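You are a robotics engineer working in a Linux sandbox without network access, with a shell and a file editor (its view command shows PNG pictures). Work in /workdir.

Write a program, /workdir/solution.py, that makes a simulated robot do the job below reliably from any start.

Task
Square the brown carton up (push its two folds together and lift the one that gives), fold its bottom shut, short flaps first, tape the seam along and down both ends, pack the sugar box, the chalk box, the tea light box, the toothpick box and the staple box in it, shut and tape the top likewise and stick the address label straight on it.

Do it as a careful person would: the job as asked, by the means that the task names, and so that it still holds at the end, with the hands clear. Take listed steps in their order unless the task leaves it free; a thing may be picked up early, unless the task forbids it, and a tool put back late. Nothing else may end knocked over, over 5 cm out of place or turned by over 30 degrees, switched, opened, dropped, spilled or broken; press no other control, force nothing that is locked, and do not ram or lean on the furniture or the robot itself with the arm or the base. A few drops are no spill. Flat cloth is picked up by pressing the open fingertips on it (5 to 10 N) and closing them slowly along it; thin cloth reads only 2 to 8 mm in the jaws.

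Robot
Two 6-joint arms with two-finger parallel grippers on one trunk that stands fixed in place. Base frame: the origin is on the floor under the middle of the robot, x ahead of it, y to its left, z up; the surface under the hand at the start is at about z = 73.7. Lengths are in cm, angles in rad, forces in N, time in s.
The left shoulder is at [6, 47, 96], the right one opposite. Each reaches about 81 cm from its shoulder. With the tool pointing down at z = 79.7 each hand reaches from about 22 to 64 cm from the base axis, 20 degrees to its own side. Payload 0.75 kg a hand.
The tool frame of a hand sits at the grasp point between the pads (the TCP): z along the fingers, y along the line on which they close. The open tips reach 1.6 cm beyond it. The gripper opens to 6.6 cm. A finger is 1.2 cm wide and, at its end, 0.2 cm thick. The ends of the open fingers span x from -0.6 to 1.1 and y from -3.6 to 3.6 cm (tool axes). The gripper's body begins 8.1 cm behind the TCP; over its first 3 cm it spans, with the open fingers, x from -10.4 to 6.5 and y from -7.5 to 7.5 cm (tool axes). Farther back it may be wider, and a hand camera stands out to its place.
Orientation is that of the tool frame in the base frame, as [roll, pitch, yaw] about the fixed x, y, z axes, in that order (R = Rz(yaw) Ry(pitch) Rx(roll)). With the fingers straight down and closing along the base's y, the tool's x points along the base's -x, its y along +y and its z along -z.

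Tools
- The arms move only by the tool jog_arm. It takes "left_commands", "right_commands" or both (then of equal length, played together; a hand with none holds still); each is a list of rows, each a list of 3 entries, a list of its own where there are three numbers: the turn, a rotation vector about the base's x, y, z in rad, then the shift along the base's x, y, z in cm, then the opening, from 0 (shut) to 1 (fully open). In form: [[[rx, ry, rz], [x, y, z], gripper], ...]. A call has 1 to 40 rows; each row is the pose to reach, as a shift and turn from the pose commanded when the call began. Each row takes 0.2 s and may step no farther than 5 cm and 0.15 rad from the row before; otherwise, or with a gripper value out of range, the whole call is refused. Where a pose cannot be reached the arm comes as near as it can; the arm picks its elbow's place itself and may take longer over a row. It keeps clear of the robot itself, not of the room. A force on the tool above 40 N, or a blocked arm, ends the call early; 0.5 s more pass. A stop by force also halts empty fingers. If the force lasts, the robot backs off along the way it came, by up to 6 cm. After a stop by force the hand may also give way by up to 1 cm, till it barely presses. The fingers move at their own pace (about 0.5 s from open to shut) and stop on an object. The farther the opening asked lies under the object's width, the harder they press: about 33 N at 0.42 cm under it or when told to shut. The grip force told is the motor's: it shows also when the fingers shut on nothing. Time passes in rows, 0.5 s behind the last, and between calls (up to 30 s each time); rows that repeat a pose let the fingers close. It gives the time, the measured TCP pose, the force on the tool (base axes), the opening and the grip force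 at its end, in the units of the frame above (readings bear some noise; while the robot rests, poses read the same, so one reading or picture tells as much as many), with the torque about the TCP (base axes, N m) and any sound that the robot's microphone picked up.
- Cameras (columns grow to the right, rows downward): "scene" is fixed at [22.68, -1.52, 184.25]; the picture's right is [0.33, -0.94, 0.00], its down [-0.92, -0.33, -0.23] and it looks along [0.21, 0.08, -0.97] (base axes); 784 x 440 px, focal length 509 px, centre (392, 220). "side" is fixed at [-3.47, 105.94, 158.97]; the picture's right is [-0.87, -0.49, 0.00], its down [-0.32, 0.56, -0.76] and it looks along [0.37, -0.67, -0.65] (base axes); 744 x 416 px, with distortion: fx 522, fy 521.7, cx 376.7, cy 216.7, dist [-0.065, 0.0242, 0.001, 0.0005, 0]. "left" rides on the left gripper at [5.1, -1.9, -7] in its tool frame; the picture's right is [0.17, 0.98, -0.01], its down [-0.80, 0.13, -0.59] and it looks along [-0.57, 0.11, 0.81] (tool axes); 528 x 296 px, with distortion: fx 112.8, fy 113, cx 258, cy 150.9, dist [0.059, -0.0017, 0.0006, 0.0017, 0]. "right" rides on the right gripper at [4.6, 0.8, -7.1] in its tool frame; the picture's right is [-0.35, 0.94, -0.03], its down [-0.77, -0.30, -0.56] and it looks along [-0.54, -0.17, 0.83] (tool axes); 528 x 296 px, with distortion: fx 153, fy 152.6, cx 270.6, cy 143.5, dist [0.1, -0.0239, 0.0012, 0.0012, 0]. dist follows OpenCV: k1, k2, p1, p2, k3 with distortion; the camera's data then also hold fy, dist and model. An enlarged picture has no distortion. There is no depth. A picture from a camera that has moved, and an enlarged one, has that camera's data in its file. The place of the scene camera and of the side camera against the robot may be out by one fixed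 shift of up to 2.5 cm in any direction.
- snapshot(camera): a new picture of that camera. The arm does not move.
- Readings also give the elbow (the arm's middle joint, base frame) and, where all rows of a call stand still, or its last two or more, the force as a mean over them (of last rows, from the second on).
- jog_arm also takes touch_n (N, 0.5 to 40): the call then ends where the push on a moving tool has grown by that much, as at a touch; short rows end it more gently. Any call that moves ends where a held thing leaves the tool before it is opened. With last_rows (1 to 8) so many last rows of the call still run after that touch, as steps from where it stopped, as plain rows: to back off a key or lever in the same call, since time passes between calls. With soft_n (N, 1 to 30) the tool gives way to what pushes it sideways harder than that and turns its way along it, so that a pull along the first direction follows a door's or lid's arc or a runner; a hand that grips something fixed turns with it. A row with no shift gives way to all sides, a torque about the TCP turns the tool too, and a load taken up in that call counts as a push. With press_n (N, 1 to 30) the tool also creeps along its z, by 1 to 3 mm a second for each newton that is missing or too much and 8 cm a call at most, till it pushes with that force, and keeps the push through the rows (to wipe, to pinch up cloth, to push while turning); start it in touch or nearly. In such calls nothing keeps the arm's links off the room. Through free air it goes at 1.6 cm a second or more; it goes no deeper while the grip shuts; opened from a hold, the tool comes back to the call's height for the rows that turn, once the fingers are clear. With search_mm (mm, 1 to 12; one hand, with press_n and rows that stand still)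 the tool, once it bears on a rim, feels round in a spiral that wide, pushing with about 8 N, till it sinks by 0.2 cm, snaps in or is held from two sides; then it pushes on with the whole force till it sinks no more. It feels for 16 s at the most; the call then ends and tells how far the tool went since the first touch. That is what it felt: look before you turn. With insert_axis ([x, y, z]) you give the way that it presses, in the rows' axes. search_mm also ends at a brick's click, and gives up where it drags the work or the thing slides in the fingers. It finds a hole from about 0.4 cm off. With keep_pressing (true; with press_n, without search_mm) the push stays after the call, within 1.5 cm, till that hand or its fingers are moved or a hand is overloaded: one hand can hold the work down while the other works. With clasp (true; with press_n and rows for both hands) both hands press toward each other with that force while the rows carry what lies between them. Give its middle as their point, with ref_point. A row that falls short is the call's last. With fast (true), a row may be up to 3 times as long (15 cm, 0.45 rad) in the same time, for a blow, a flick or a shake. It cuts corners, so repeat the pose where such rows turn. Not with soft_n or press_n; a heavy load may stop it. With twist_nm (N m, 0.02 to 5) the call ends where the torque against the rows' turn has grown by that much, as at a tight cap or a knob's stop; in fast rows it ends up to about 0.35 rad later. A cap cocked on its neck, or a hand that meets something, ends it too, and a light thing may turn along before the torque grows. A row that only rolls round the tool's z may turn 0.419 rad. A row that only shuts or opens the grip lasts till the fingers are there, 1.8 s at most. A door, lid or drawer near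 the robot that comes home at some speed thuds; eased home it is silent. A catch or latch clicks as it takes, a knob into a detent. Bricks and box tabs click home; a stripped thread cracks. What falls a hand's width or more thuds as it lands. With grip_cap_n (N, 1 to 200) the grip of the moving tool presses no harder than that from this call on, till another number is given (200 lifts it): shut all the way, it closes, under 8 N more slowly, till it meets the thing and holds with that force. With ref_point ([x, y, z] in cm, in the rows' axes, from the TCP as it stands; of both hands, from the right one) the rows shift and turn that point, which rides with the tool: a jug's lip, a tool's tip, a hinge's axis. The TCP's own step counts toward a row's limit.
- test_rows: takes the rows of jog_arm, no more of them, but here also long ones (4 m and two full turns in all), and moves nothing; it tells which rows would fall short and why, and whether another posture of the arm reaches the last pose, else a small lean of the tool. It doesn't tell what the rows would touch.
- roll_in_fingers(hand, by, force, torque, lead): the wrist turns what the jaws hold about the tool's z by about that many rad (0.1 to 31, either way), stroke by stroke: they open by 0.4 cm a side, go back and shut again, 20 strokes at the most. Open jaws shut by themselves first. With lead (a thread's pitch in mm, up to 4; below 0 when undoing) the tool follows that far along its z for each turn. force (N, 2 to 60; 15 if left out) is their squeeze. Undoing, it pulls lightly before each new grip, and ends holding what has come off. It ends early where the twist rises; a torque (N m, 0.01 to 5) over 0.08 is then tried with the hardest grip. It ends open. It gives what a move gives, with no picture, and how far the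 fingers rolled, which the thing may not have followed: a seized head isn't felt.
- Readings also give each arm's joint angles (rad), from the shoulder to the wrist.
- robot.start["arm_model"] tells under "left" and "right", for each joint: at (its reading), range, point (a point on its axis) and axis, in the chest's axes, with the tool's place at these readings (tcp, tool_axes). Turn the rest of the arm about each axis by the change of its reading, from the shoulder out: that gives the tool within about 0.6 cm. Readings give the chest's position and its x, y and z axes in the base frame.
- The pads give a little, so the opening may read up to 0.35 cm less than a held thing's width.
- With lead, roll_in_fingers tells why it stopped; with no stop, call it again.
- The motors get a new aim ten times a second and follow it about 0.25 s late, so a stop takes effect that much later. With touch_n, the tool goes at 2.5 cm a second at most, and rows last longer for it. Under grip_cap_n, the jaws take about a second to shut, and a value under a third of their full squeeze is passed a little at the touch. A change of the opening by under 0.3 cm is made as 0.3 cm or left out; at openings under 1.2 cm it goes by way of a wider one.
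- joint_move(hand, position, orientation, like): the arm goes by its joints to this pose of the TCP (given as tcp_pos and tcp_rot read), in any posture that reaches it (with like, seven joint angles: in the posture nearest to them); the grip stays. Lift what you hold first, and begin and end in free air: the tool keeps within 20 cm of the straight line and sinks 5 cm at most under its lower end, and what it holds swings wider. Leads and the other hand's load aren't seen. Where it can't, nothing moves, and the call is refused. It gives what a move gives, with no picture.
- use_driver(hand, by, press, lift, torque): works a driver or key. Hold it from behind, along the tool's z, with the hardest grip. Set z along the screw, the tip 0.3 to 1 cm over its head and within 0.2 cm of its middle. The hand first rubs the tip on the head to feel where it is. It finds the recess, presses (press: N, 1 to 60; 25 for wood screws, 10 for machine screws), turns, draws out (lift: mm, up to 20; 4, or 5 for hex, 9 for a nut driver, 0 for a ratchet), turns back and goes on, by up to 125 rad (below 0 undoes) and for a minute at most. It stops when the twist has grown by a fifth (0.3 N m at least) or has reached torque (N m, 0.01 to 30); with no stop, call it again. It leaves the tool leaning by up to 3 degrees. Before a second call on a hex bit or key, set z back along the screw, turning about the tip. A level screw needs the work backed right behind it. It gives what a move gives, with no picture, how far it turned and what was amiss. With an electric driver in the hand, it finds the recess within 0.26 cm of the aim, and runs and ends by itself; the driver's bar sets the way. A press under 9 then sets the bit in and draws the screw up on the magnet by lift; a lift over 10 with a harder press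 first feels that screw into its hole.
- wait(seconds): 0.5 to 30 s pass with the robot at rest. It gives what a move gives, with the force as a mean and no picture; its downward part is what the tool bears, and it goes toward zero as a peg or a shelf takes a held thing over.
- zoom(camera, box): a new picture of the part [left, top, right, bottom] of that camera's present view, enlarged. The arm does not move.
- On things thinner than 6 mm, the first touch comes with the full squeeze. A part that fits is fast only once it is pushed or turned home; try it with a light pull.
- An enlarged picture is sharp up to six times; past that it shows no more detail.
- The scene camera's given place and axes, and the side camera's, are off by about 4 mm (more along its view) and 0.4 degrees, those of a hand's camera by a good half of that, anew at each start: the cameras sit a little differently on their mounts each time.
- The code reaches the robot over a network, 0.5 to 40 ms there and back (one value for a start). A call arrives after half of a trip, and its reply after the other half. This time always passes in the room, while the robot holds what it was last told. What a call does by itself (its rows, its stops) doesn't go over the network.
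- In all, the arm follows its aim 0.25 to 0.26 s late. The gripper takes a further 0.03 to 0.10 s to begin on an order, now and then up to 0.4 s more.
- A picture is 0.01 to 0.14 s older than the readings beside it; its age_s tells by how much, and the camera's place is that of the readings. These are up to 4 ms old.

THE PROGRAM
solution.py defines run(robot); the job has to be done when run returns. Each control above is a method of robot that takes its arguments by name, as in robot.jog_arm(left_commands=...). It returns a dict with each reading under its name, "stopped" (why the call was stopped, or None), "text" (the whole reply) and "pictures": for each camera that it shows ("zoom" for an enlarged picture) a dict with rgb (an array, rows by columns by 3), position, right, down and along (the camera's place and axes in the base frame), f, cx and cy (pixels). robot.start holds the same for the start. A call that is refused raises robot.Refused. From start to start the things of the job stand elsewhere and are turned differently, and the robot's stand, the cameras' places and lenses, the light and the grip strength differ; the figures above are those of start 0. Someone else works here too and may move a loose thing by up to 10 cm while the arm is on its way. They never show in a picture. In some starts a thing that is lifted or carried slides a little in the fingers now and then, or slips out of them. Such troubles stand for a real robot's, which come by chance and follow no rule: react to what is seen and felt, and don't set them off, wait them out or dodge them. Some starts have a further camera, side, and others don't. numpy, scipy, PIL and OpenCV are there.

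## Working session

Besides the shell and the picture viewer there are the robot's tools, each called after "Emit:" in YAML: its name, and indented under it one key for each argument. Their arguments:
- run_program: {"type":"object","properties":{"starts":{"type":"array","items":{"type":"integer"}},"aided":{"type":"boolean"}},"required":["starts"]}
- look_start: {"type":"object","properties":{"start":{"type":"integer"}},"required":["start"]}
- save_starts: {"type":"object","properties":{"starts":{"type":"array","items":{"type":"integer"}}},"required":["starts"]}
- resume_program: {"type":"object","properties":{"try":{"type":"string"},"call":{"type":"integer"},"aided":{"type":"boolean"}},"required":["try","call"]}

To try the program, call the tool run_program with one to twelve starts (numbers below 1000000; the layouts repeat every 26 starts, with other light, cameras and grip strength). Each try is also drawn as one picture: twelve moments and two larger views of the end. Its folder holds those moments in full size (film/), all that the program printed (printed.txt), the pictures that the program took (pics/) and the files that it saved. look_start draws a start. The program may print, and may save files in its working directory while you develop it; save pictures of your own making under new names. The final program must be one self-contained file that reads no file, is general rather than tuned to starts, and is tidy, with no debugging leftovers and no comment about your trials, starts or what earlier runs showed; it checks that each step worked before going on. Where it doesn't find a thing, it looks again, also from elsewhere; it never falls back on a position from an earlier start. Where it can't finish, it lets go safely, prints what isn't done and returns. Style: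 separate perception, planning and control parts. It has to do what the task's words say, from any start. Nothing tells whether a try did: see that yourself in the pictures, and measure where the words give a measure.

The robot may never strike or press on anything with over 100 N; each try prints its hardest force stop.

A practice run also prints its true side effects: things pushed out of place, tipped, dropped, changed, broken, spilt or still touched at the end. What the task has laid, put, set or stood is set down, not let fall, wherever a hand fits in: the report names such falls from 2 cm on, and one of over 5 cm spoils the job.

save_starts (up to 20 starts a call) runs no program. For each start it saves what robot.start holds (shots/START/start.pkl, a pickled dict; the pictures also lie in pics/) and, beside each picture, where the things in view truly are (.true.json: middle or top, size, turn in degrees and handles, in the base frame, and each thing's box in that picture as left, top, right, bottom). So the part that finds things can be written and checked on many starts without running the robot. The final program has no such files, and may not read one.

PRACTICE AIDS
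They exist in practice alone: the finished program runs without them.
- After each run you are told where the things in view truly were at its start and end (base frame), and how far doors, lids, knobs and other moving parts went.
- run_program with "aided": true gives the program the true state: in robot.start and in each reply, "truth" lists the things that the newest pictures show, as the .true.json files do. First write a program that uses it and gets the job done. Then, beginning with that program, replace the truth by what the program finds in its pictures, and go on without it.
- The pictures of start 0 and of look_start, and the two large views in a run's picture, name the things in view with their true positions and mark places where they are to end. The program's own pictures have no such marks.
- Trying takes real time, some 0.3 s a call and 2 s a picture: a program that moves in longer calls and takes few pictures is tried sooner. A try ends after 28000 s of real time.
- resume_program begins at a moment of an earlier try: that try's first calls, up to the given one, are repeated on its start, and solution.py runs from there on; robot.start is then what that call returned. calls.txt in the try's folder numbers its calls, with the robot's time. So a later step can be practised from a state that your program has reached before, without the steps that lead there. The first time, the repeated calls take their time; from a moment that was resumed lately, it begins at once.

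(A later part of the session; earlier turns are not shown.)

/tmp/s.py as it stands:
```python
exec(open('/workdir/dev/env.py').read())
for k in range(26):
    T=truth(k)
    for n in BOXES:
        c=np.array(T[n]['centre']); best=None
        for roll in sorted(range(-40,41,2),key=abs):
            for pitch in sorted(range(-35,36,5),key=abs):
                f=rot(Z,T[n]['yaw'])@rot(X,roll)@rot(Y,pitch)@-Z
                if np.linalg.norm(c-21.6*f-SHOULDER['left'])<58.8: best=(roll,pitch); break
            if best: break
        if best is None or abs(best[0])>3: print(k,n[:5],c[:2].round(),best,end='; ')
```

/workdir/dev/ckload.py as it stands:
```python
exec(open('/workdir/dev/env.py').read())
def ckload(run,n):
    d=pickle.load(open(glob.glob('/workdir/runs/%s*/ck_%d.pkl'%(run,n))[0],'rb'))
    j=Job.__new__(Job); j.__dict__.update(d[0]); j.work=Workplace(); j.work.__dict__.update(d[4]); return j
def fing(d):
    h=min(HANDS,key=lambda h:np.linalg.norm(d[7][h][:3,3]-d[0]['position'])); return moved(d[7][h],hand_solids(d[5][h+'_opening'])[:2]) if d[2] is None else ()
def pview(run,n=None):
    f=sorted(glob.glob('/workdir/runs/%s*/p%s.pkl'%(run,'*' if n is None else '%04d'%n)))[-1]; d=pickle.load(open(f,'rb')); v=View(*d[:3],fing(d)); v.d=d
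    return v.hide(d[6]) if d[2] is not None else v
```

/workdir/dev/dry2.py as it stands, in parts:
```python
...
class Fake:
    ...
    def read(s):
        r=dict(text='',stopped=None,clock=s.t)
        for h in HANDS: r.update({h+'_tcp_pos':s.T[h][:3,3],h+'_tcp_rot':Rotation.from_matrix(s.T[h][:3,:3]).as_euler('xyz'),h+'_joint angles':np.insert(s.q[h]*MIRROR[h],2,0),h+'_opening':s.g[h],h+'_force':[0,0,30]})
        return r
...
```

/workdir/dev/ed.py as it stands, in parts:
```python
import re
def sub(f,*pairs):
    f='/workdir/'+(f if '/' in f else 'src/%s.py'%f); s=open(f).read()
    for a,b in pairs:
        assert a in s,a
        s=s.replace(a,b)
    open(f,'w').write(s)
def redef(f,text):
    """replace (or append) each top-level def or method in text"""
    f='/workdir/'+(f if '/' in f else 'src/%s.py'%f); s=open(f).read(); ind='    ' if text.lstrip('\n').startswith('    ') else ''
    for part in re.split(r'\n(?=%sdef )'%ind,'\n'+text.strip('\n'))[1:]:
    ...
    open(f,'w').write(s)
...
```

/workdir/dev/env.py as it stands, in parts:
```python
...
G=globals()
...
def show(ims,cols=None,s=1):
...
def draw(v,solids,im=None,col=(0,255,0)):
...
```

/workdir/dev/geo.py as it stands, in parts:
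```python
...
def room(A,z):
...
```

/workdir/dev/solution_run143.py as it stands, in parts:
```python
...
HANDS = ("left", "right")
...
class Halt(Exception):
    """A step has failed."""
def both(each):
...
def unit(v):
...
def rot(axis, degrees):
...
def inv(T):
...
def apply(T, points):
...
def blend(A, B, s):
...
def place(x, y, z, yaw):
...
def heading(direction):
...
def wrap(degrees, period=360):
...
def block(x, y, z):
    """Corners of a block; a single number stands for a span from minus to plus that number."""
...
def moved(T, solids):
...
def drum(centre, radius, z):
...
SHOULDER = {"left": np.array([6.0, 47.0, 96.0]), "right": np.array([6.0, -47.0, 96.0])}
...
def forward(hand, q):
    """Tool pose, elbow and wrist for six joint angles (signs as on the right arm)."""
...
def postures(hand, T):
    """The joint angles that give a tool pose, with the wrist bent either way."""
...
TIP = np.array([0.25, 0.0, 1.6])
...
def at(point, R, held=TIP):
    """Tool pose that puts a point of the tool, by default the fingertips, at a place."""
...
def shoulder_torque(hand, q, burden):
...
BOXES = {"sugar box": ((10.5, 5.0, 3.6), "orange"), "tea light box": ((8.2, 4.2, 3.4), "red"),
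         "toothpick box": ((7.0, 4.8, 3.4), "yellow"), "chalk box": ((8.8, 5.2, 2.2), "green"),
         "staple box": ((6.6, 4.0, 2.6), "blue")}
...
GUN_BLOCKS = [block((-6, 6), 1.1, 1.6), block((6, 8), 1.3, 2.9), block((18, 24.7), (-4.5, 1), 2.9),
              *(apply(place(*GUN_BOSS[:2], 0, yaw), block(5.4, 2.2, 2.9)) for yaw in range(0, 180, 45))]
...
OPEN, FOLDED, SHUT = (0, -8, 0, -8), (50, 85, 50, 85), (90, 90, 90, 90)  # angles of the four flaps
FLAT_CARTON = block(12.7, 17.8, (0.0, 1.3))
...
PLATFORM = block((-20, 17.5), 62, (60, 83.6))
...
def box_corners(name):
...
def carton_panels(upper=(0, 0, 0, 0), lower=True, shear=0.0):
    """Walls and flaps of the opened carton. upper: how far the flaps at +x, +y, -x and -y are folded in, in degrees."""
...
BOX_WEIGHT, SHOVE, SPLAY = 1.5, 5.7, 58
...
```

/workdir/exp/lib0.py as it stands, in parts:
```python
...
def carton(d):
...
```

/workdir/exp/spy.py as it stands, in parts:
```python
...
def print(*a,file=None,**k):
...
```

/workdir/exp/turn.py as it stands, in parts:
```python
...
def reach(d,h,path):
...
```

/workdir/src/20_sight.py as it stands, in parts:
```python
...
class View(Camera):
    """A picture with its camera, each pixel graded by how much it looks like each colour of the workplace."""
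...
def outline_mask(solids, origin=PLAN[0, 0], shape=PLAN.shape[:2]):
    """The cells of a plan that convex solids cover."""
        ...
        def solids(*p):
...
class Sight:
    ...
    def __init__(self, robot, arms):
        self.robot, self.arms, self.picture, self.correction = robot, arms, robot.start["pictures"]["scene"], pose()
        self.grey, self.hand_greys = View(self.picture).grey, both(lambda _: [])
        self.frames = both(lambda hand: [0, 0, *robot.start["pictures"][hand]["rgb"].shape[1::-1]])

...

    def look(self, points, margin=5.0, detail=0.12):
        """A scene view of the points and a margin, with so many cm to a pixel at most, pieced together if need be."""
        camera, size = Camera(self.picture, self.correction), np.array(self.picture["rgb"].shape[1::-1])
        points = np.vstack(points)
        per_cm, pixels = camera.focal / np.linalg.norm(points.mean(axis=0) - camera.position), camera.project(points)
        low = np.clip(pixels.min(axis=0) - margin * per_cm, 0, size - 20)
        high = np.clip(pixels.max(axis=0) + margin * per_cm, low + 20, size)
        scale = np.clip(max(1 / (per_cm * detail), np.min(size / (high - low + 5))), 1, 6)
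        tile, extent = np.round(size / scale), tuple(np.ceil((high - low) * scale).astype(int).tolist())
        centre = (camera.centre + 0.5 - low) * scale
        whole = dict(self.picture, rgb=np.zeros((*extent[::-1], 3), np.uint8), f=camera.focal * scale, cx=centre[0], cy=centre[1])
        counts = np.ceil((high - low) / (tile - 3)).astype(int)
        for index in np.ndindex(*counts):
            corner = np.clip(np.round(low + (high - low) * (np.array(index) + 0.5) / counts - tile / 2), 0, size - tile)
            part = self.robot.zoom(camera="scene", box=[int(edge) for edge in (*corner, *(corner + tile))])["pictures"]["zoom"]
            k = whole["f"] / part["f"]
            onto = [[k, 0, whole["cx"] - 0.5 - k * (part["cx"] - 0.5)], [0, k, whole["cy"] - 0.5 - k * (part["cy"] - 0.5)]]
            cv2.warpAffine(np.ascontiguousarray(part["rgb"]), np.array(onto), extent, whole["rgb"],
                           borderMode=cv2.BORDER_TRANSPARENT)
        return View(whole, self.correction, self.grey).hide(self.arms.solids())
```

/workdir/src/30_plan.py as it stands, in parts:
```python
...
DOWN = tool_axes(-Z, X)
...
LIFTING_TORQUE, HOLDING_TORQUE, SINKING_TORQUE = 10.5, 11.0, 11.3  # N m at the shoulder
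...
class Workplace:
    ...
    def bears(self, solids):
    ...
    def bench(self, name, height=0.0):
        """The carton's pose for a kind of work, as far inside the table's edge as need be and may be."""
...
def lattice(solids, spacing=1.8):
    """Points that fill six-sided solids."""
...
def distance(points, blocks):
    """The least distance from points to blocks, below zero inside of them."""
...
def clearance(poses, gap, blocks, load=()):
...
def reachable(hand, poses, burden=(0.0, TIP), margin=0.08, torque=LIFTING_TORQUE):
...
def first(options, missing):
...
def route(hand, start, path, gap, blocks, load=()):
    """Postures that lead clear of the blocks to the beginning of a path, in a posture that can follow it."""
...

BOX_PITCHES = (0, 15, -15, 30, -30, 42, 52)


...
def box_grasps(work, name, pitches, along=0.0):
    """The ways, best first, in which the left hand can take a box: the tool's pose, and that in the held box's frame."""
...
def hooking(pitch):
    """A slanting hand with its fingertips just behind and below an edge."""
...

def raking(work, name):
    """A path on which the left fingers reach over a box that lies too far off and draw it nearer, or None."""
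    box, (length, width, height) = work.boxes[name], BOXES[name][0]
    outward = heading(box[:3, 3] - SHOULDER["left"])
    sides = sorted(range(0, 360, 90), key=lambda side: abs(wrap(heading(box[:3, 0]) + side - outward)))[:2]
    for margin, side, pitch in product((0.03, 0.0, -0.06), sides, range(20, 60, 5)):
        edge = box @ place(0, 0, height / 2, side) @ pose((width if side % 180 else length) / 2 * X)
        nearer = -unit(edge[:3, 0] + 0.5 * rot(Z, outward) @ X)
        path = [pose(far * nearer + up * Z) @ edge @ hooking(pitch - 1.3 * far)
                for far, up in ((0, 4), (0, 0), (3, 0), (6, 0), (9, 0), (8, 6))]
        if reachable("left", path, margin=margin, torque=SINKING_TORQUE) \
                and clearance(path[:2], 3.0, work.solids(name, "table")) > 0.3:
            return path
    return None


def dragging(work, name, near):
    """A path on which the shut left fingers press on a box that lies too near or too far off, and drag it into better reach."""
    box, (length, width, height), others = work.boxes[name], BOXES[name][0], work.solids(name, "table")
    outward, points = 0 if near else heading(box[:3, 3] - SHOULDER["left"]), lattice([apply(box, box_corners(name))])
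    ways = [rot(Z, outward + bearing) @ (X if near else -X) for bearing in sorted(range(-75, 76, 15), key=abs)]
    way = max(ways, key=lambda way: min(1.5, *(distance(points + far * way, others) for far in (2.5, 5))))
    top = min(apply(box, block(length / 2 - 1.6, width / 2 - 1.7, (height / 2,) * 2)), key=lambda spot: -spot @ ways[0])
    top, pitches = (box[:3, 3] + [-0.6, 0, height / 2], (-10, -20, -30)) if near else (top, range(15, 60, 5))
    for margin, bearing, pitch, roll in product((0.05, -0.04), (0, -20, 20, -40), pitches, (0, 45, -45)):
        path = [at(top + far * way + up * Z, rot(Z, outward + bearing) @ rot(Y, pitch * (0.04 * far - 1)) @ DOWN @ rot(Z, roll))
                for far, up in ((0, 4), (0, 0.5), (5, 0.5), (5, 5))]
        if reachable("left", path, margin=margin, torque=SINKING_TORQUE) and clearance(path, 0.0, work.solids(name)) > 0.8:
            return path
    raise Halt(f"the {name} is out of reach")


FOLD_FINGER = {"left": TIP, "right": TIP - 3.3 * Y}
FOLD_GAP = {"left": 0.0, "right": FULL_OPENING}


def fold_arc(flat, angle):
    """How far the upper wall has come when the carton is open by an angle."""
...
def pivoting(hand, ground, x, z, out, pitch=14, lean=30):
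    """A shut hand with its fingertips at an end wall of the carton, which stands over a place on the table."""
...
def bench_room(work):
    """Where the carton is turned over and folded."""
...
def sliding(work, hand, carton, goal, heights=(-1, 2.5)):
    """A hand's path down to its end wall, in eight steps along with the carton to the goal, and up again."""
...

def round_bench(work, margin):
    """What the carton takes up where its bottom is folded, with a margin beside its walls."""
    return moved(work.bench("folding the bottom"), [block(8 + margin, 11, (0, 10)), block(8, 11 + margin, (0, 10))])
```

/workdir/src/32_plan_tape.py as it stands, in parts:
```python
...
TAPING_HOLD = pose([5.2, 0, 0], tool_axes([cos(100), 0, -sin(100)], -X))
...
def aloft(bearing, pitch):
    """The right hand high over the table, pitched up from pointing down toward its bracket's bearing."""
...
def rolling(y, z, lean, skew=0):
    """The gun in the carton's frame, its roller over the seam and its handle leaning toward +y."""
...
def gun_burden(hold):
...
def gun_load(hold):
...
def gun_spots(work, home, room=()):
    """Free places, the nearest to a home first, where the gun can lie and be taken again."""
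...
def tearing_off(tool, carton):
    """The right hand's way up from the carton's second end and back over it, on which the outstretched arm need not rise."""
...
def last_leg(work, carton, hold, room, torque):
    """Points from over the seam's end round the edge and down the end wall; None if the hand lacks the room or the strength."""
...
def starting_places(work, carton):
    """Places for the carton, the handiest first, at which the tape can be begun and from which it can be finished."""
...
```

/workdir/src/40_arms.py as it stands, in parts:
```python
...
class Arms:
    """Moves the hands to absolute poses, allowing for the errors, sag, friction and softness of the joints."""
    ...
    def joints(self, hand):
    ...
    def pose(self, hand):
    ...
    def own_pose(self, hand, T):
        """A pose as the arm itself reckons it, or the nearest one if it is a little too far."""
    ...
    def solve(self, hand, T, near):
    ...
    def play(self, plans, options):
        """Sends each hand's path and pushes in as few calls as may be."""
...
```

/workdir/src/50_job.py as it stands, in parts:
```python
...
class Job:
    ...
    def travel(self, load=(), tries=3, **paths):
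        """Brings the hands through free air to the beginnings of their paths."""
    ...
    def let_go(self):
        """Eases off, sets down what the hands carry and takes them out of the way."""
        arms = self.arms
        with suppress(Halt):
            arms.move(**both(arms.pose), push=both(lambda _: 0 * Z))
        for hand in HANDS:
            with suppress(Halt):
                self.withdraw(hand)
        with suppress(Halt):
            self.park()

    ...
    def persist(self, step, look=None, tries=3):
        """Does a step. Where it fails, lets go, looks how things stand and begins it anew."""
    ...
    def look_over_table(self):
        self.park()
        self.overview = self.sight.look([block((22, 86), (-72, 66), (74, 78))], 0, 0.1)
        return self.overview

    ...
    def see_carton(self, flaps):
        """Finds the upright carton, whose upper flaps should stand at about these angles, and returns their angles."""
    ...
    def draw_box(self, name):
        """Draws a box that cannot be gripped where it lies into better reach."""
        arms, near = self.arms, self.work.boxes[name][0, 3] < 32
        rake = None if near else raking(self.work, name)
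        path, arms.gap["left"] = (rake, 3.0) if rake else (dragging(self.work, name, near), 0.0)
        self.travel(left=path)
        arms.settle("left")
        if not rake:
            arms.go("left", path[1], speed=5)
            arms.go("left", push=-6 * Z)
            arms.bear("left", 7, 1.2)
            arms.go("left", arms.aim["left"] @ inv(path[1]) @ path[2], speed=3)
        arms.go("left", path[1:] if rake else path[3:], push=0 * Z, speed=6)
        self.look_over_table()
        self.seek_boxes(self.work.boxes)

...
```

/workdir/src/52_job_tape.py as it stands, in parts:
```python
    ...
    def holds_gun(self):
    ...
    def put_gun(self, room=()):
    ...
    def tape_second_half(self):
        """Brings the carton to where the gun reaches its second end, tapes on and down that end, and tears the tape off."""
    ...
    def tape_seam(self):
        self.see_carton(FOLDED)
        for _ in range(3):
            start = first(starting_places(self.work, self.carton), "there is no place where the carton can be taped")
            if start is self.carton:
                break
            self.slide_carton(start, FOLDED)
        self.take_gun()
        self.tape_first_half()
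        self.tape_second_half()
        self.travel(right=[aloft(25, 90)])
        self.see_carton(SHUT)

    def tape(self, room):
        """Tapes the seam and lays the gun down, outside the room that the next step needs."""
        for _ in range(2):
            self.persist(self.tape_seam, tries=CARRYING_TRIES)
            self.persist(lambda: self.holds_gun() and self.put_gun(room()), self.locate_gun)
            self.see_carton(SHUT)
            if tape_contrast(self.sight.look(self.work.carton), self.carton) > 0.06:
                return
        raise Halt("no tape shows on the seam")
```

```bash
cd /workdir && grep -E '^ *59[345]\b' runs/152_start1052/calls.txt | cut -c1-900; cat src/40_arms.py src/05_arm.py; cat exp/spy.py | head -80
```

```text
593 1325.6 s jog_arm
594 1326.8 s jog_arm
595 1328.3 s jog_arm


# ====================================================================================================
# Control
# ====================================================================================================


class FellShort(Halt):
    """An arm could not take a commanded pose."""


class Arms:
    """Moves the hands to absolute poses, allowing for the errors, sag, friction and softness of the joints."""

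    def __init__(self, robot):
        self.robot, self.reading = robot, robot.start
        self.aim, self.sent, self.drag, self.push, self.adrift = {}, {}, {}, {}, both(lambda _: 0.0)
        self.base, self.zero, self.mount = both(lambda _: pose()), both(lambda _: np.zeros(6)), both(lambda _: pose())
        self.trim, self.gap = both(lambda _: np.zeros(6)), both(lambda _: FULL_OPENING)
        self.burden, self.contact = both(lambda _: (0.0, TIP)), both(lambda _: TIP)
        for hand in HANDS:
            self.restart(hand)

    def restart(self, hand):
        """Commands the pose that the hand has, so that rows count from a known pose again."""
        self.sent[hand] = T = raised(self.as_read(hand), 0.5)
        try:
            self.call("joint_move", hand=hand, position=T[:3, 3].tolist(), like=list(self.reading[hand + "_joint angles"]),
                      orientation=Rotation.from_matrix(T[:3, :3]).as_euler("xyz").tolist())
        except Halt:
            self.sent[hand] = self.as_read(hand)
        self.aim[hand], self.adrift[hand] = self.pose(hand), 0.0
        self.drag[hand], self.trim[hand], self.push[hand] = np.zeros(6), np.zeros(6), np.zeros(3)

    def call(self, control, **arguments):
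        try:
            self.reading = getattr(self.robot, control)(**arguments)
        except self.robot.Refused as refusal:
            raise Halt(f"the robot refused a move ({refusal})") from refusal
        if self.reading["stopped"]:
            raise Halt(self.reading["stopped"].split(";")[0])

    def rows_played(self, rows):
        """How many rows of the last call were played: one that falls short is the last. A hand may stray a little by that."""
        short = re.search(r"(left|right) hand out of reach.*?row (\d+).*?short by ([\d.]+) cm and ([\d.]+) rad",
                          self.reading["text"])
        if short:
            self.adrift[short[1]] += 0.1 + float(short[3]) + 8 * float(short[4])
            if self.adrift[short[1]] < 1.2:
                return int(short[2])
        if "out of reach" in self.reading["text"]:
            raise FellShort("an arm fell short of its pose")
        return rows

    def as_read(self, hand):
        return pose(self.reading[hand + "_tcp_pos"], Rotation.from_euler("xyz", self.reading[hand + "_tcp_rot"]).as_matrix())

    def joints(self, hand):
        return np.delete(self.reading[hand + "_joint angles"], 2) * MIRROR[hand] + self.zero[hand]

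    def pose(self, hand):
        return self.base[hand] @ forward(hand, self.joints(hand))[0]

    def own_pose(self, hand, T):
        """A pose as the arm itself reckons it, or the nearest one if it is a little too far."""
        own = inv(self.base[hand]) @ T
        span = apply(own, -HAND_LENGTH * Z) - SHOULDER[hand]
        return pose(-np.clip(np.linalg.norm(span) - 60.2, 0, 2) * unit(span)) @ own

    def solve(self, hand, T, near):
        q = inverse(hand, self.own_pose(hand, T), near)
        if q is None:
            raise Halt(f"the {hand} hand cannot reach {T[:3, 3].round()}")
        return q

    def tip(self, hand):
        return apply(self.pose(hand), TIP)

    def opening(self, hand):
        return self.reading[hand + "_opening"]

    def force(self, hand):
        return np.array(self.reading[hand + "_force"])

    def overshoot(self, hand):
        """How far the hand's point of contact is from where it is aimed."""
        return apply(self.pose(hand), self.contact[hand]) - apply(self.aim[hand], self.contact[hand])

    def heard(self):
        return "".join(line for line in self.reading["text"].splitlines() if line.startswith("heard"))

    def camera_correction(self, hand):
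        return self.pose(hand) @ self.mount[hand] @ inv(self.as_read(hand))

    def solids(self):
        return [apply(self.base[hand], solid) for hand in HANDS
                for solid in arm_solids(hand, self.joints(hand), self.opening(hand))]

    def commands(self, hand, path, pushes):
        """The poses to command so that the hand follows a path and pushes with the given forces."""
        poses, before = [], self.solve(hand, self.aim[hand], self.joints(hand))
        for T, push in zip(path, pushes):
            q = self.solve(hand, T, before)
            own, extra = joint_torques(hand, q, push, self.contact[hand], self.burden[hand])
            band = JOINT_DRAG + JOINT_DRAG_UNDER_LOAD * np.abs(own + extra)
            self.drag[hand] = np.clip(self.drag[hand] + 2 * (q - before), -band, band)
            sent = q - self.zero[hand] + JOINT_SAG * own + extra / JOINT_STIFFNESS + self.drag[hand] + self.trim[hand]
            sent[4] = np.copysign(max(abs(sent[4]), 0.025), sent[4])  # a wrist that is quite straight has no definite roll
            poses.append(off_platform(forward(hand, sent)[0], round(max(self.gap[hand], self.opening(hand))), self.contact[hand]))
            before = q
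        return poses

    def follow(self, **routes):
        """Moves each of the arms through a list of postures."""
        rows = max(map(len, routes.values()))
        for hand in routes:
            self.trim[hand] = np.zeros(6)
        self.play({hand: ([self.base[hand] @ forward(hand, route[min(row, len(route) - 1)])[0] for row in range(rows)],
                          [0 * Z] * rows) for hand, route in routes.items()}, {})

    def move(self, left=None, right=None, gap=None, push=None, speed=15.0, turn=32.0, hold=0, **options):
        """Moves the hands together through a pose or a list of poses each.

        gap gives new finger openings in cm, push the forces that the fingertips build up on the way, both by hand.
        """
        gap, push = gap or {}, push or {}
        goals = {hand: [T] if isinstance(T, np.ndarray) else list(T) for hand, T in zip(HANDS, (left, right)) if T is not None}
        legs = max(map(len, goals.values()), default=1)
        for hand in (*gap, *push):
            goals.setdefault(hand, [self.aim[hand]] * legs)
        self.gap.update(gap)
        ramp = max([np.linalg.norm(push[hand] - self.push[hand]) / 3 for hand in push], default=0) / legs
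        paths = {hand: [self.aim[hand]] for hand in goals}
        for leg in range(legs):
            ends = {hand: (paths[hand][-1], goals[hand][leg]) for hand in goals}
            rows = int(np.ceil(max(1, ramp, *(travel_time(A, B, speed, turn) / 0.2 - 1e-6 for A, B in ends.values()))))
            for hand, (A, B) in ends.items():
                paths[hand] += [blend(A, B, (row + 1) / rows) for row in range(rows)]
        plans = {}
        for hand, path in paths.items():
            pushes = list(np.linspace(self.push[hand], push.get(hand, self.push[hand]), len(path)))
            plans[hand] = (path[1:] + path[-1:] * hold, pushes[1:] + pushes[-1:] * hold)
        self.play(plans, options)

    def play(self, plans, options):
        """Sends each hand's path and pushes in as few calls as may be."""
        rows = [{hand: self.sent[hand] for hand in plans}]
        for poses in zip(*(self.commands(hand, *plan) for hand, plan in plans.items())):
            ends = {hand: (rows[-1][hand], T) for hand, T in zip(plans, poses)}
            parts = int(max(travel_time(A, B, 4.8, 8.3) for A, B in ends.values())) + 1
            rows += [{hand: blend(A, B, (part + 1) / parts) for hand, (A, B) in ends.items()} for part in range(parts)]
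        for hand, (path, pushes) in plans.items():
            self.aim[hand], self.sent[hand], self.push[hand] = path[-1], rows[-1][hand], pushes[-1]
        try:
            while len(rows) > 1:
                origin, *batch = rows[:41]
                self.call("jog_arm", **options, **{
                    hand + "_commands": [[rotvec(row[hand] @ inv(origin[hand])).tolist(),
                                          (row[hand] - origin[hand])[:3, 3].tolist(),
                                          float(np.clip(self.gap[hand] / FULL_OPENING, 0,
                                                        1))] for row in batch] for hand in plans})
                rows = rows[self.rows_played(len(batch)):]
        except Halt:
            for hand in plans:
                self.restart(hand)
            raise

    def go(self, hand, goal=None, gap=None, push=None, **options):
        """move for one hand."""
        self.move(**{hand: self.aim[hand] if goal is None else goal}, gap=None if gap is None else {hand: gap},
                  push=None if push is None else {hand: np.asarray(push, float)}, **options)

    def shift(self, hand, by, **options):
        self.go(hand, pose(by) @ self.aim[hand], **options)

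    def bear(self, hand, force, deepest=2.5):
        """Lowers a hand till it bears on something with a force. False if it finds nothing so near."""
        while deepest > 0 and self.force(hand)[2] < force - 1:
            step = np.clip(0.05 * (force - self.force(hand)[2]), 0.15, 0.35)
            self.shift(hand, -step * Z)
            deepest -= step
        return deepest > 0

    def draw_in(self, hand):
        """Bends the elbow of an arm that is stretched too far to lift its burden."""
        route = [self.joints(hand)]
        while shoulder_torque(hand, route[-1], self.burden[hand]) > LIFTING_TORQUE:
            route.append(route[-1] + [0, 0, 0.03, 0, 0, 0])
        if route[1:]:
            self.follow(**{hand: route})

    def settle(self, *hands, within=0.2, tries=3):
        """Corrects the commands of hands till they read what is aimed at, unless something holds them off."""
        for _ in range(tries):
            errors = {hand: self.tip(hand) - apply(self.aim[hand], TIP) for hand in hands}
            off = [hand for hand, error in errors.items() if np.linalg.norm(error) > within and self.force(hand) @ unit(error) < 9]
            if not off:
                return
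            for hand in off:
                q = self.joints(hand)
                self.trim[hand] = self.trim[hand] + 0.8 * (self.solve(hand, self.aim[hand], q) - q)
            self.move(**{hand: self.aim[hand] for hand in off})

    def descend(self, hand, path, speed):
        """Lowers a hand along a path. False if it comes down on something."""
        self.go(hand, path, speed=speed)
        if self.overshoot(hand)[2] > 0.6:
            self.settle(hand, within=0.6, tries=2)
        return self.overshoot(hand)[2] < 0.85


TIP = np.array([0.25, 0.0, 1.6])
FULL_OPENING = 6.6
JOINT_STIFFNESS = np.array([72.0, 360.0, 400.0, 100.0, 150.0, 60.0])  # N m / rad
JOINT_SAG = np.array([0.0, 2.75, 1.9, 10.0, 2.5, 15.0]) * 1e-3  # rad / N m of the arm's own weight
JOINT_DRAG = np.array([2.5, 1.5, 2.0, 2.5, 3.0, 2.0]) * 1e-3  # rad
JOINT_DRAG_UNDER_LOAD = np.array([0.0, 1.6, 1.6, 0.0, 0.0, 0.0]) * 1e-3  # rad / N m


def at(point, R, held=TIP):
    """Tool pose that puts a point of the tool, by default the fingertips, at a place."""
    return pose(np.asarray(point, float) - R @ held, R)


def joint_torques(hand, q, push=0 * Z, contact=TIP, burden=(0.0, TIP)):
    """The torques with which the joints bear the arm itself, and a burden and a push."""
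    T, elbow, wrist = forward(hand, q)
    shoulder, forearm = SHOULDER[hand], rz(q[0]) @ ry(q[1] + q[2] - np.pi / 2)
    axes = np.array([Z, forearm[:, 1], forearm[:, 1], forearm[:, 0], (forearm @ rx(q[3]))[:, 1], T[:3, 2]])
    pivots = np.array([shoulder, shoulder, elbow, wrist, wrist, wrist])

    def torques(point, force, last=5):
        return np.sum(np.cross(point - pivots, force) * axes, axis=1) / 100 * (np.arange(6) <= last)

    own = (torques((shoulder + elbow) / 2, 7.8 * Z, 1) + torques((elbow + wrist) / 2, 6.9 * Z, 2)
           + torques(apply(T, [-1, 0, -12]), 9.8 * Z))
    return own, torques(apply(T, contact), push) + torques(apply(T, burden[1]), burden[0] * Z)


def shoulder_torque(hand, q, burden):
    return abs(sum(joint_torques(hand, q, burden=burden))[1])

import pickle, os, glob, traceback, sys, time
from PIL import Image
np.set_printoptions(precision=1, suppress=True, linewidth=160)
LOG=open('log.txt','a'); FAKE=os.getcwd()=='/tmp/dry'
def log(*a): print(*(('%.1f'%x if isinstance(x,float) else x) for x in a),file=LOG,flush=True)
class Spy:
    def __init__(s,robot):
        s.r,s.start,s.Refused,s.n,s.truth,s.k=robot,robot.start,robot.Refused,0,{},0; s.note(robot.start); s.job=None
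    def note(s,r):
        s.fresh={t['name']:t for t in r.get('truth',[])}; last=s.__dict__.setdefault('last',{}); A=s.job.arms if s.__dict__.get('job') else None
        for n in (*BOXES,'red tape gun','brown carton','label feeder'):
            if n in s.fresh and A and 'left_tcp_pos' in r:
                p=np.array(s.fresh[n]['centre']); d=min(np.linalg.norm(p-r[h+'_tcp_pos']) for h in HANDS); far=d>(5 if n in BOXES else 20)
                rel=apply(inv(pose(r['left_tcp_pos'],Rotation.from_euler('xyz',r['left_tcp_rot']).as_matrix())),p); held=n in BOXES and d<4 and r['left_finger_force']>5 and r['left_opening']>2
                if n in last:
                    q,f,rl,hl=last[n]
                    if far and f and np.linalg.norm(p-q)>1.5 and (n not in BOXES or n in s.job.work.boxes) and not any(x.name=='set_box_aside' and 'blend' in (x.line or '') for x in traceback.extract_stack()): log('MOVED#%d'%s.n,n,q,p)
                    if held and hl and np.linalg.norm(rel-rl)>1.8: log('SLID#%d'%s.n,n,rel-rl)
                last[n]=(p,far,rel,held)
        s.truth.update(s.fresh)
    def __getattr__(s,name):
        def call(**k):
            r=getattr(s.r,name)(**k); s.n+=1; s.note(r)
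            if name in('jog_arm','joint_move','wait') and s.job:
                A=s.job.arms; A.reading=r; o=['#%d'%s.n]
                for h in HANDS:
                    if h+'_commands' in k: o+=[h[0],A.tip(h),'e',A.tip(h)-apply(A.aim[h],TIP),'F',np.round(r[h+'_force']).astype(int),'o',r[h+'_opening']]
                log(*o,*(['R',s.job.roller()] if s.__dict__.get('gunlog') and 'right_commands' in k else []),s.state())
                ex=[l for l in r['text'].split('\n') if not l.startswith(('clock','left_','right_','chest','left joints','right joints','stops so far','stopped in'))]
                if ex or r['stopped']: log('  !%d'%s.n,(r['stopped'] or '')[:90],*ex,*([np.round(A.joints(h)-A.zero[h],2).tolist() for h in HANDS] if 'out of' in r['text'] else []))
            return r
        return call
    def state(s):
        c=s.fresh.get('brown carton')
        a={''.join(w[0] for w in n.split()[2:4]):t['now'] for n,t in s.fresh.items() if 'now' in t}
        t=s.fresh.get('address label')
        if t and c and t['centre'][2]>c['centre'][2]+4 and np.linalg.norm(np.subtract(t['centre'],c['centre']))<20: return '| L%s %d t%d C%s %d'%(np.array(t['centre']),t['yaw'],t['tilt'],np.array(c['centre']),c['yaw']+90)
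        return '| '+' '.join('%s%.0f'%kv for kv in sorted(a.items()) if abs(kv[1])>1.5 and kv[0] not in('bw','rw'))+(' C%s %d %d'%(np.array(c['centre']),c['yaw'],c['tilt']) if c else '')
def keep(v,name,solids=()):
    SPY.k+=1; im=np.ascontiguousarray((255*(v.rgb/255)**.75).astype('u1'))
    for s in solids: cv2.polylines(im,[cv2.convexHull(np.round(v.project(s)*16).astype(np.int32))],True,(0,255,0),1,cv2.LINE_AA,4)
    Image.fromarray(im).save('v%04d_%s.png'%(SPY.n,name))
_View=View.__init__
def _v(s,picture,correction=pose(),grey=None,fingers=()):
    _View(s,picture,correction,grey,fingers)
    if SPY.job is not None and not(grey is not None and picture is _v.__dict__.get('pic')):
        _v.pic=picture; SPY.view=s; pickle.dump((picture,correction.copy(),grey,dict(SPY.truth),dict(SPY.fresh),{k:v for k,v in SPY.job.arms.reading.items() if k!='pictures'},SPY.job.arms.solids(),both(SPY.job.arms.pose)),open('p%04d.pkl'%SPY.n,'wb'))
View.__init__=_v
_fc=fit_carton
def fit_carton(view,guess,shape,spread=()):
    r=_fc(view,guess,shape,spread); keep(view,'carton',moved(r[0],shape(*r[1])) if r else moved(guess,shape(*[0]*len(spread))))
    if r:
        c=SPY.fresh.get('brown carton'); D=inv(guess)@r[0]; e=''
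        if c and SPY.job.carton is not None: E=inv(r[0])@place(*c['centre'],c['yaw']+90); e='err %.1f %.1f %.0f'%(E[0,3]-7.7*np.sign(E[0,3]),E[1,3],wrap(heading(E[:3,0]),180))
        if apart(guess,r[0])>3.5 or c and SPY.job.carton is not None and abs(r[0][2,3]-SPY.job.work.table)>3 and np.hypot(abs(E[0,3])-7.7,E[1,3])>1.4: log('  fit#%d'%SPY.n,D[:2,3],'%.0f'%heading(D[:3,0]),np.round(r[1]).astype(int),e,SPY.state().split(' C')[0])
    else: log('  fit#%d None'%SPY.n,SPY.state())
    return r
def side(name,p,size=45):
    if 'side' not in SPY.cams: return
    C=SPY.cams['side']; d=np.asarray(p)-C['position']; z=d@C['along']; u,v=C['cx']+C['f']*d@C['right']/z,C['cy']+C['f']*d@C['down']/z; h=C['f']*size/z/2
    im=SPY.zoom(camera='side',box=[int(max(0,u-h)),int(max(0,v-h)),int(min(744,u+h)),int(min(416,v+h))])['pictures']['zoom']['rgb']; m=(im.shape[1]-520)//2
    Image.fromarray((255*(im[:,m:m+520]/255)**.7).astype('u1')).save('v%04d_%s.png'%(SPY.n,name))
def ck(name):
    j=SPY.job; strip=lambda o:{k:v for k,v in o.__dict__.items() if k not in('robot','arms','sight','r','job','start','Refused','view','overview','work')}
    a=strip(j.arms); a['reading']={k:v for k,v in a['reading'].items() if k!='pictures'}
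    pickle.dump((strip(j),a,strip(j.sight),strip(SPY),j.work.__dict__),open('ck_%d.pkl'%SPY.n,'wb')); log('CK',name,SPY.n,'t=%d'%j.arms.reading['clock'])
def begin(robot,at=None):
    global SPY
    SPY=Spy(robot)
    if at is None:
        SPY.cams={k:{a:b for a,b in v.items() if a!='rgb'} for k,v in robot.start['pictures'].items()}; SPY.t0=dict(SPY.truth); SPY.job=Job(SPY); return SPY.job
    j,a,s=Job.__new__(Job),Arms.__new__(Arms),Sight.__new__(Sight)
    j.work=Workplace()
    for o,d in zip((j,a,s,SPY,j.work),pickle.load(open(glob.glob('/workdir/runs/%s*/ck_%d.pkl'%at)[0],'rb'))): o.__dict__.update(d)
    j.robot=a.robot=s.robot=SPY; s.arms=a; j.overview=None; j.__dict__.setdefault('failed_slides',0); s.__dict__.setdefault('hand_greys',both(lambda _:[])); j.arms,j.sight,SPY.job=a,s,j; return j
def run(robot):
    try: main(robot)
    except Exception: log('FAIL',[(f.name,f.lineno) for f in traceback.extract_tb(sys.exc_info()[2])][2:9],traceback.format_exc().strip().split("\n")[-1])
def handpic(h,name,box=None):
```

```bash
cd /workdir && ls runs/152_start1052/p05* | tail -4; cat > /tmp/a.py <<'E'
exec(open('/workdir/dev/ckload.py').read())
d=pickle.load(open('/workdir/runs/152_start1052/ck_505.pkl','rb'))
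j=ckload('152_start1052',505); A=Arms.__new__(Arms); A.__dict__.update(d[1]); w=j.work
C=place(60.1,-0.4,j.carton[2,3],52)@pose(-7.7*X); print(C[:3,3])
w.carton=moved(C,carton_panels(SHUT,False)); w.gun=None
hold=TAPING_HOLD
leg=last_leg(w,C,hold,0.8,HOLDING_TORQUE); print(leg)
T=C@rolling(*np.add(leg[-1],[1,0.6,0,0]))@hold; print(apply(T,TIP))
path=tearing_off(T,C)
v=pview('152_start1052',583); A.reading=v.d[5]; q=A.joints('right')
for P in path: q=A.solve('right',P,q); print(apply(P,TIP),q,round(clearance([P],2,w.carton,gun_load(hold)),1),round(shoulder_torque('right',q,gun_burden(hold)),2))
while shoulder_torque('right',q,gun_burden(hold))>LIFTING_TORQUE: q=q+[0,0,0.03,0,0,0]
print('drawn',q)
blocks=moved(inv(A.base['right']),w.solids())
for load in ((),gun_load(hold)):
    r=route('right',q,[A.own_pose('right',aloft(25,90))],0,blocks,load)
    for s in r[:12]:
        P=A.base['right']@forward('right',s)[0]; print(apply(P,TIP),s,round(clearance([P],2,w.carton,gun_load(hold)),1),round(shoulder_torque('right',s,gun_burden(hold)),2))
    print()
E
python3 /tmp/a.py
```

```text
runs/152_start1052/p0537.pkl
runs/152_start1052/p0545.pkl
runs/152_start1052/p0562.pkl
runs/152_start1052/p0583.pkl
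[55.36 -6.47 78.27]
[(11, 7.6000000000000005, 14, 0), (13.6, 7.2, 60, 12), (13.05, 5, 86, 12), (12.05, 5, 86, 12), (12.05, 1.8, 86, 12)]
[32.38 14.72 84.86]
[32.61 15.02 87.8 ] [ 1.22  0.85  1.58  0.19 -0.81 -1.61] 1.1 10.74
[32.59 14.99 90.77] [ 1.22  0.85  1.58  0.17 -0.94 -1.62] 2.0 10.74
[32.31 14.64 93.71] [ 1.22  0.85  1.58  0.15 -1.08 -1.64] 3.8 10.71
[31.79 13.97 96.55] [ 1.22  0.85  1.58  0.13 -1.21 -1.65] 6.1 10.66
[31.03 12.99 99.25] [ 1.22  0.85  1.58  0.1  -1.35 -1.67] 8.4 10.58
[35.73 10.81 99.25] [ 1.14  0.85  1.58  0.1  -1.35 -1.67] 8.2 10.57
[40.24  8.25 99.25] [ 1.06  0.85  1.58  0.1  -1.35 -1.67] 8.2 10.57
[44.53  5.35 99.25] [ 0.98  0.85  1.59  0.1  -1.35 -1.67] 5.4 10.56
drawn [ 0.98  0.85  1.62  0.1  -1.35 -1.67]
[44.32  5.02 98.1 ] [ 0.98  0.85  1.62  0.1  -1.35 -1.67] 4.8 10.47
[ 45.76   3.58 100.44] [ 0.94  0.76  1.67  0.08 -1.29 -1.55] 5.8 10.3
[ 47.     1.92 102.66] [ 0.9   0.68  1.71  0.06 -1.22 -1.44] 7.6 10.08
[ 48.04   0.06 104.75] [ 0.87  0.59  1.76  0.04 -1.16 -1.32] 9.3 9.81
[ 48.87  -1.97 106.7 ] [ 0.83  0.51  1.81  0.02 -1.09 -1.2 ] 9.8 9.5
[ 49.48  -4.15 108.5 ] [ 0.79  0.42  1.86  0.   -1.03 -1.08] 10.3 9.15
[ 49.87  -6.46 110.12] [ 0.75  0.33  1.91 -0.02 -0.96 -0.97] 10.8 8.76
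[ 50.05  -8.86 111.57] [ 0.71  0.25  1.96 -0.04 -0.9  -0.85] 11.5 8.33
[ 50.02 -11.34 112.84] [ 0.68  0.16  2.01 -0.06 -0.83 -0.73] 12.0 7.88
[ 49.78 -13.87 113.91] [ 0.64  0.08  2.06 -0.08 -0.77 -0.62] 12.4 7.4
[ 49.35 -16.43 114.78] [ 0.6  -0.01  2.11 -0.1  -0.7  -0.5 ] 13.1 6.9
[ 48.74 -19.   115.44] [ 0.56 -0.09  2.16 -0.12 -0.64 -0.38] 14.2 6.38

[44.32  5.02 98.1 ] [ 0.98  0.85  1.62  0.1  -1.35 -1.67] 4.8 10.47
[ 45.76   3.58 100.44] [ 0.94  0.76  1.67  0.08 -1.29 -1.55] 5.8 10.3
[ 47.     1.92 102.66] [ 0.9   0.68  1.71  0.06 -1.22 -1.44] 7.6 10.08
[ 48.04   0.06 104.75] [ 0.87  0.59  1.76  0.04 -1.16 -1.32] 9.3 9.81
[ 48.87  -1.97 106.7 ] [ 0.83  0.51  1.81  0.02 -1.09 -1.2 ] 9.8 9.5
[ 49.48  -4.15 108.5 ] [ 0.79  0.42  1.86  0.   -1.03 -1.08] 10.3 9.15
[ 49.87  -6.46 110.12] [ 0.75  0.33  1.91 -0.02 -0.96 -0.97] 10.8 8.76
[ 50.05  -8.86 111.57] [ 0.71  0.25  1.96 -0.04 -0.9  -0.85] 11.5 8.33
[ 50.02 -11.34 112.84] [ 0.68  0.16  2.01 -0.06 -0.83 -0.73] 12.0 7.88
[ 49.78 -13.87 113.91] [ 0.64  0.08  2.06 -0.08 -0.77 -0.62] 12.4 7.4
[ 49.35 -16.43 114.78] [ 0.6  -0.01  2.11 -0.1  -0.7  -0.5 ] 13.1 6.9
[ 48.74 -19.   115.44] [ 0.56 -0.09  2.16 -0.12 -0.64 -0.38] 14.2 6.38
```

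```bash
cd /workdir && ls runs/152_start1052/p06* | head -3; cat > /tmp/a.py <<'E'
exec(open('/workdir/dev/ckload.py').read())
j=ckload('152_start1052',505); w=j.work
C=place(60.3,-0.6,j.carton[2,3],53)@pose(-7.7*X); print(C[:3,3])
w.carton=moved(C,carton_panels(SHUT,False))
v=pview('152_start1052',607); print(v.d[3]['red tape gun'])
home=j.gun_home; w.gun=None
spot=first(gun_spots(w,home,bench_room(w)),''); w.gun=spot; print(spot[:3,3],heading(spot[:3,0]))
for T in islice(starting_places(w,C),3):
    print('goal',T[:3,3],heading(T[:3,0]))
    for hand in HANDS:
        best=[]
        for z,lean,pitch in product((-1,2.5),(38,28,18,12),(10,0,20,30,-15,40,50)):
            steps=[(0,11,4),(0,z,2),*((s,z,-0.4) for s in np.linspace(0,1,9)),(1,z,2),(1,11,4)]
            p=[pivoting(hand,blend(C,T,s),0,z,o,pitch,lean) for s,z,o in steps]
            if reachable(hand,p): best.append((z,lean,pitch,[round(clearance(p,0.,b),1) for b in (w.sign,w.feeder,moved(w.gun,GUN_BLOCKS),[PLATFORM])],round(clearance(p[:2],0.,w.carton),1)))
        print(hand,len(best),best[:6])
im=draw(v,w.solids('table','platform'))
show([im],1,0.8)
E
python3 /tmp/a.py
```

```text
runs/152_start1052/p0607.pkl
runs/152_start1052/p0610.pkl
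runs/152_start1052/p0613.pkl
[55.67 -6.75 78.27]
{'name': 'red tape gun', 'centre': [63.4, -33.2, 75.9], 'size': [30.7, 12.5, 5.8], 'yaw': 22.0, 'tilt': 0, 'foot_top_z': [73.0, 78.8], 'handles': [[55.3, -38.2, 75.9]]}
[ 55.35 -38.02  75.72] 34.15859508030799
goal [37.   10.   78.27] 45.0
left 35 [(-1, 38, 10, [np.float64(18.9), np.float64(21.1), np.float64(27.5), np.float64(-0.9)], np.float64(2.0)), (-1, 38, 20, [np.float64(19.0), np.float64(20.1), np.float64(27.5), np.float64(-1.9)], np.float64(2.0)), (-1, 38, 30, [np.float64(19.1), np.float64(19.4), np.float64(26.8), np.float64(-2.3)], np.float64(2.0)), (-1, 38, 40, [np.float64(19.2), np.float64(18.5), np.float64(26.2), np.float64(-2.5)], np.float64(2.0)), (-1, 38, 50, [np.float64(19.3), np.float64(17.3), np.float64(25.6), np.float64(-2.5)], np.float64(2.0)), (-1, 28, 10, [np.float64(18.9), np.float64(20.2), np.float64(26.5), np.float64(-0.0)], np.float64(2.0))]
right 2 [(-1, 12, 50, [np.float64(12.9), np.float64(3.4), np.float64(-1.2), np.float64(15.8)], np.float64(0.2)), (2.5, 18, 50, [np.float64(13.7), np.float64(4.1), np.float64(1.7), np.float64(17.2)], np.float64(2.0))]
goal [34.   10.   78.27] 45.0
left 35 [(-1, 38, 10, [np.float64(18.9), np.float64(21.1), np.float64(27.5), np.float64(-3.0)], np.float64(2.0)), (-1, 38, 20, [np.float64(19.0), np.float64(20.1), np.float64(27.5), np.float64(-3.4)], np.float64(2.0)), (-1, 38, 30, [np.float64(19.1), np.float64(19.4), np.float64(26.8), np.float64(-4.4)], np.float64(2.0)), (-1, 38, 40, [np.float64(19.2), np.float64(18.5), np.float64(26.2), np.float64(-5.4)], np.float64(2.0)), (-1, 38, 50, [np.float64(19.3), np.float64(17.3), np.float64(25.6), np.float64(-5.5)], np.float64(2.0)), (-1, 28, 10, [np.float64(18.9), np.float64(20.2), np.float64(26.5), np.float64(-2.1)], np.float64(2.0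))]
right 2 [(-1, 12, 50, [np.float64(13.3), np.float64(3.3), np.float64(-1.2), np.float64(12.9)], np.float64(0.2)), (2.5, 18, 50, [np.float64(14.2), np.float64(3.9), np.float64(1.7), np.float64(14.4)], np.float64(2.0))]
goal [34.   10.   78.27] 40.0
left 35 [(-1, 38, 10, [np.float64(18.9), np.float64(21.1), np.float64(27.5), np.float64(-2.2)], np.float64(2.0)), (-1, 38, 20, [np.float64(19.0), np.float64(20.1), np.float64(27.5), np.float64(-3.1)], np.float64(2.0)), (-1, 38, 30, [np.float64(19.1), np.float64(19.4), np.float64(26.8), np.float64(-3.8)], np.float64(2.0)), (-1, 38, 40, [np.float64(19.2), np.float64(18.5), np.float64(26.2), np.float64(-4.6)], np.float64(2.0)), (-1, 38, 50, [np.float64(19.3), np.float64(17.3), np.float64(25.6), np.float64(-4.6)], np.float64(2.0)), (-1, 28, 10, [np.float64(18.9), np.float64(20.2), np.float64(26.5), np.float64(-1.5)], np.float64(2.0))]
right 1 [(2.5, 18, 50, [np.float64(14.3), np.float64(3.8), np.float64(1.7), np.float64(13.3)], np.float64(2.0))]
```

```bash
cd /workdir && cat > /tmp/e.py <<'E'
exec(open('/workdir/dev/ed.py').read())
sub('20_sight',('''        self.grey, self.hand_greys = View(self.picture).grey, both(lambda _: [])''','''        self.grey, self.hand_greys = None, both(lambda _: [])'''),
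('''    def look(self, points, margin=5.0''','''    def overview(self):
        """A scene view of the whole table, whose grey the following views go by."""
        self.grey = None
        view = self.look([block((22, 86), (-72, 66), (74, 78))], 0, 0.1)
        self.grey = view.grey
        return view

    def look(self, points, margin=5.0'''))
sub('50_job',('self.overview = self.sight.look([block((22, 86), (-72, 66), (74, 78))], 0, 0.1)','self.overview = self.sight.overview()'),
('''        arms, near = self.arms, self.work.boxes[name][0, 3] < 32
        rake = None if near else raking(self.work, name)
        path, arms.gap["left"] = (rake, 3.0) if rake else (dragging(self.work, name, near), 0.0)''',
'''        arms, rake = self.arms, raking(self.work, name)
        path, arms.gap["left"] = (rake, 3.0) if rake else (dragging(self.work, name), 0.0)'''))
redef('30_plan','''
def raking(work, name):
    """A path on which the left fingers reach over a box that lies too far off and draw it nearer, or None."""
    box, (length, width, height) = work.boxes[name], BOXES[name][0]
    outward = heading(box[:3, 3] - SHOULDER["left"])
    sides = sorted(range(0, 360, 90), key=lambda side: abs(wrap(heading(box[:3, 0]) + side - outward)))[:2]
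    for margin, side, pitch in product((0.03, 0.0, -0.06), sides, range(20, 60, 5)):
        edge = box @ place(0, 0, height / 2, side) @ pose((width if side % 180 else length) / 2 * X)
        nearer = -unit(edge[:3, 0] + 0.5 * rot(Z, outward) @ X)
        path = [pose(far * nearer + up * Z) @ edge @ hooking(pitch - 1.3 * far)
                for far, up in ((0, 4), (0, 0), (3, 0), (6, 0), (9, 0), (8, 6))]
        if box[0, 3] + 9 * nearer[0] > NEAR_PLATFORM - 4 and work.bears([apply(box, box_corners(name)) + 9 * nearer]) \\
                and reachable("left", path, margin=margin, torque=SINKING_TORQUE) \\
                and clearance(path[:2], 3.0, work.solids(name, "table")) > 0.3:
            return path
    return None

def dragging(work, name):
    """A path on which the shut left fingers press on a box that lies too near or too far off, and drag it into better reach."""
    box, (length, width, height), others = work.boxes[name], BOXES[name][0], work.solids(name, "table")
    span, points = (box[:3, 3] - SHOULDER["left"]) * [1, 1, 0], lattice([apply(box, box_corners(name))])
    near = box[0, 3] < NEAR_PLATFORM + 4
    if near and np.linalg.norm(span) < 54:
        outward, better, top, pitches = 0, X, box[:3, 3] + [-0.6, 0, height / 2], (-10, -20, -30)
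    else:
        top = min(apply(box, block(length / 2 - 1.6, width / 2 - 1.7, (height / 2,) * 2)), key=lambda spot: spot @ span)
        outward, better, pitches = heading(span), unit(0.7 * near * X - unit(span)), range(15, 60, 5)
    ways = [rot(Z, bearing) @ better for bearing in sorted(range(-75, 76, 15), key=abs)]
    way = max(ways, key=lambda way: (work.bears([drum((box[:3, 3] + 5 * way)[:2], 2, (0,))]),
                                     min(1.5, *(distance(points + far * way, others) for far in (2.5, 5)))))
    for margin, bearing, pitch, roll in product((0.05, -0.04), (0, -20, 20, -40), pitches, (0, 45, -45)):
        path = [at(top + far * way + up * Z, rot(Z, outward + bearing) @ rot(Y, pitch * (0.04 * far - 1)) @ DOWN @ rot(Z, roll))
                for far, up in ((0, 4), (0, 0.5), (5, 0.5), (5, 5))]
        if reachable("left", path, margin=margin, torque=SINKING_TORQUE) and clearance(path, 0.0, work.solids(name)) > 0.8:
            return path
    raise Halt(f"the {name} is out of reach")
''')
sub('30_plan',('''BOX_PITCHES = (0, 15, -15, 30, -30, 42, 52)
''','''BOX_PITCHES = (0, 15, -15, 30, -30, 42, 52)
'''),('NEAR_PLATFORM - 4','28'),('NEAR_PLATFORM + 4','34'),
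('''def round_bench(work, margin):''','''def clasping(work, carton, goal):
    """Both hands' paths for sliding the carton, held by the middle of its ends or, if that is out of reach, by their near side."""
    with suppress(Halt):
        return both(lambda hand: sliding(work, hand, carton, goal))
    return both(lambda hand: sliding(work, hand, carton @ pose(-4.5 * X), goal @ pose(-4.5 * X)))


def round_bench(work, margin):'''))
sub('51_job_carton',('''        arms = self.arms
        paths = both(lambda hand: sliding(self.work, hand, self.carton, goal))
''','''        arms, paths = self.arms, clasping(self.work, self.carton, goal)
'''))
redef('40_arms','''
    def follow(self, **routes):
        """Moves each of the arms through a list of postures."""
        routes = {hand: self.eased(hand, route) for hand, route in routes.items()}
        rows = max(map(len, routes.values()))
        for hand in routes:
            self.trim[hand] = np.zeros(6)
        self.play({hand: ([self.base[hand] @ forward(hand, route[min(row, len(route) - 1)])[0] for row in range(rows)],
                          [0 * Z] * rows) for hand, route in routes.items()}, {})
''')
sub('40_arms',('''    def follow(self, **routes):''','''    def eased(self, hand, route):
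        """A list of postures with shorter steps wherever the shoulder has little strength to spare for lifting."""
        steps = route[:1]
        for a, b in zip(route, route[1:]):
            strained = b[1] < a[1] and shoulder_torque(hand, a, self.burden[hand]) > LIFTING_TORQUE - 0.6
            steps += list(np.linspace(a, b, 2 + 4 * strained)[1:])
        return steps

    def follow(self, **routes):'''))
sub('52_job_tape',('''        self.tape_second_half()
        self.travel(right=[aloft(25, 90)])
        self.see_carton(SHUT)
''','''        self.tape_second_half()

    def stow_gun(self, room):
        if self.holds_gun():
            self.travel(right=[aloft(25, 90)])
            self.see_carton(SHUT)
            self.put_gun(room())
'''),('self.persist(lambda: self.holds_gun() and self.put_gun(room()), self.locate_gun)','self.persist(lambda: self.stow_gun(room), self.locate_gun)'))
E
python3 /tmp/e.py && cat > dev/reachmap.py <<'E'
exec(open('/workdir/dev/ckload.py').read())
j=ckload('141_start1012',477); w=j.work; w.sign=[]
name='chalk box'; h=BOXES[name][0][2]
up=moved(w.bench('packing',j.foot),carton_panels((0,0,-SPLAY,0),False))
w.carton=up if sys.argv[1]=='up' else [apply(place(42,5,w.table,0),FLAT_CARTON)] if sys.argv[1]=='fl' else []
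if sys.argv[1]=='no': w.gun=None; w.feeder=[]; w.top=outline_mask([block((20,88),78,0)])
ys=eval(sys.argv[3])
print(sys.argv[1],'  '.join('%3d'%y for y in ys))
for x in eval(sys.argv[2]):
    row=[]
    for y in ys:
        s=''
        for yaw in (0,45,90,135):
            w.boxes={name:place(x,y,w.table+h/2,yaw)}
            if next(box_grasps(w,name,BOX_PITCHES),None) is not None: s+='g'
            else:
                try: s+='r' if raking(w,name) else 'd' if dragging(w,name) else ''
                except Halt: s+='.'
        row.append(s)
    print(x,' '.join(row),flush=True)
E
time python3 dev/reachmap.py no '(46,38,33,29,25,22)' '(60,45,30,15,5,-2,-8,-14,-20,-25)'
```

```text
no  60   45   30   15    5   -2   -8  -14  -20  -25
46 gggg gggg gggg gggg gggg grgg drgg dddd d.dd ....
38 gggg gggg gggg gggg gggg gggg grgg drgg dddd ..dd
33 gggg gggg gggg gggg gggg gggg gggg rdgg ddgd dddd
29 gggg gggg gggg gggg gggg gggg gggg ddgg ddgd dddd
25 gggg gggg gggg gggg gggg gggg gggg dgdd dddd .dd.
22 ggdg ggdg ggdg ggdg ggdg ggdd ggdd .gdd .ddd ..dd
real	0m7.103s
user	0m7.223s
sys	0m0.052s
```

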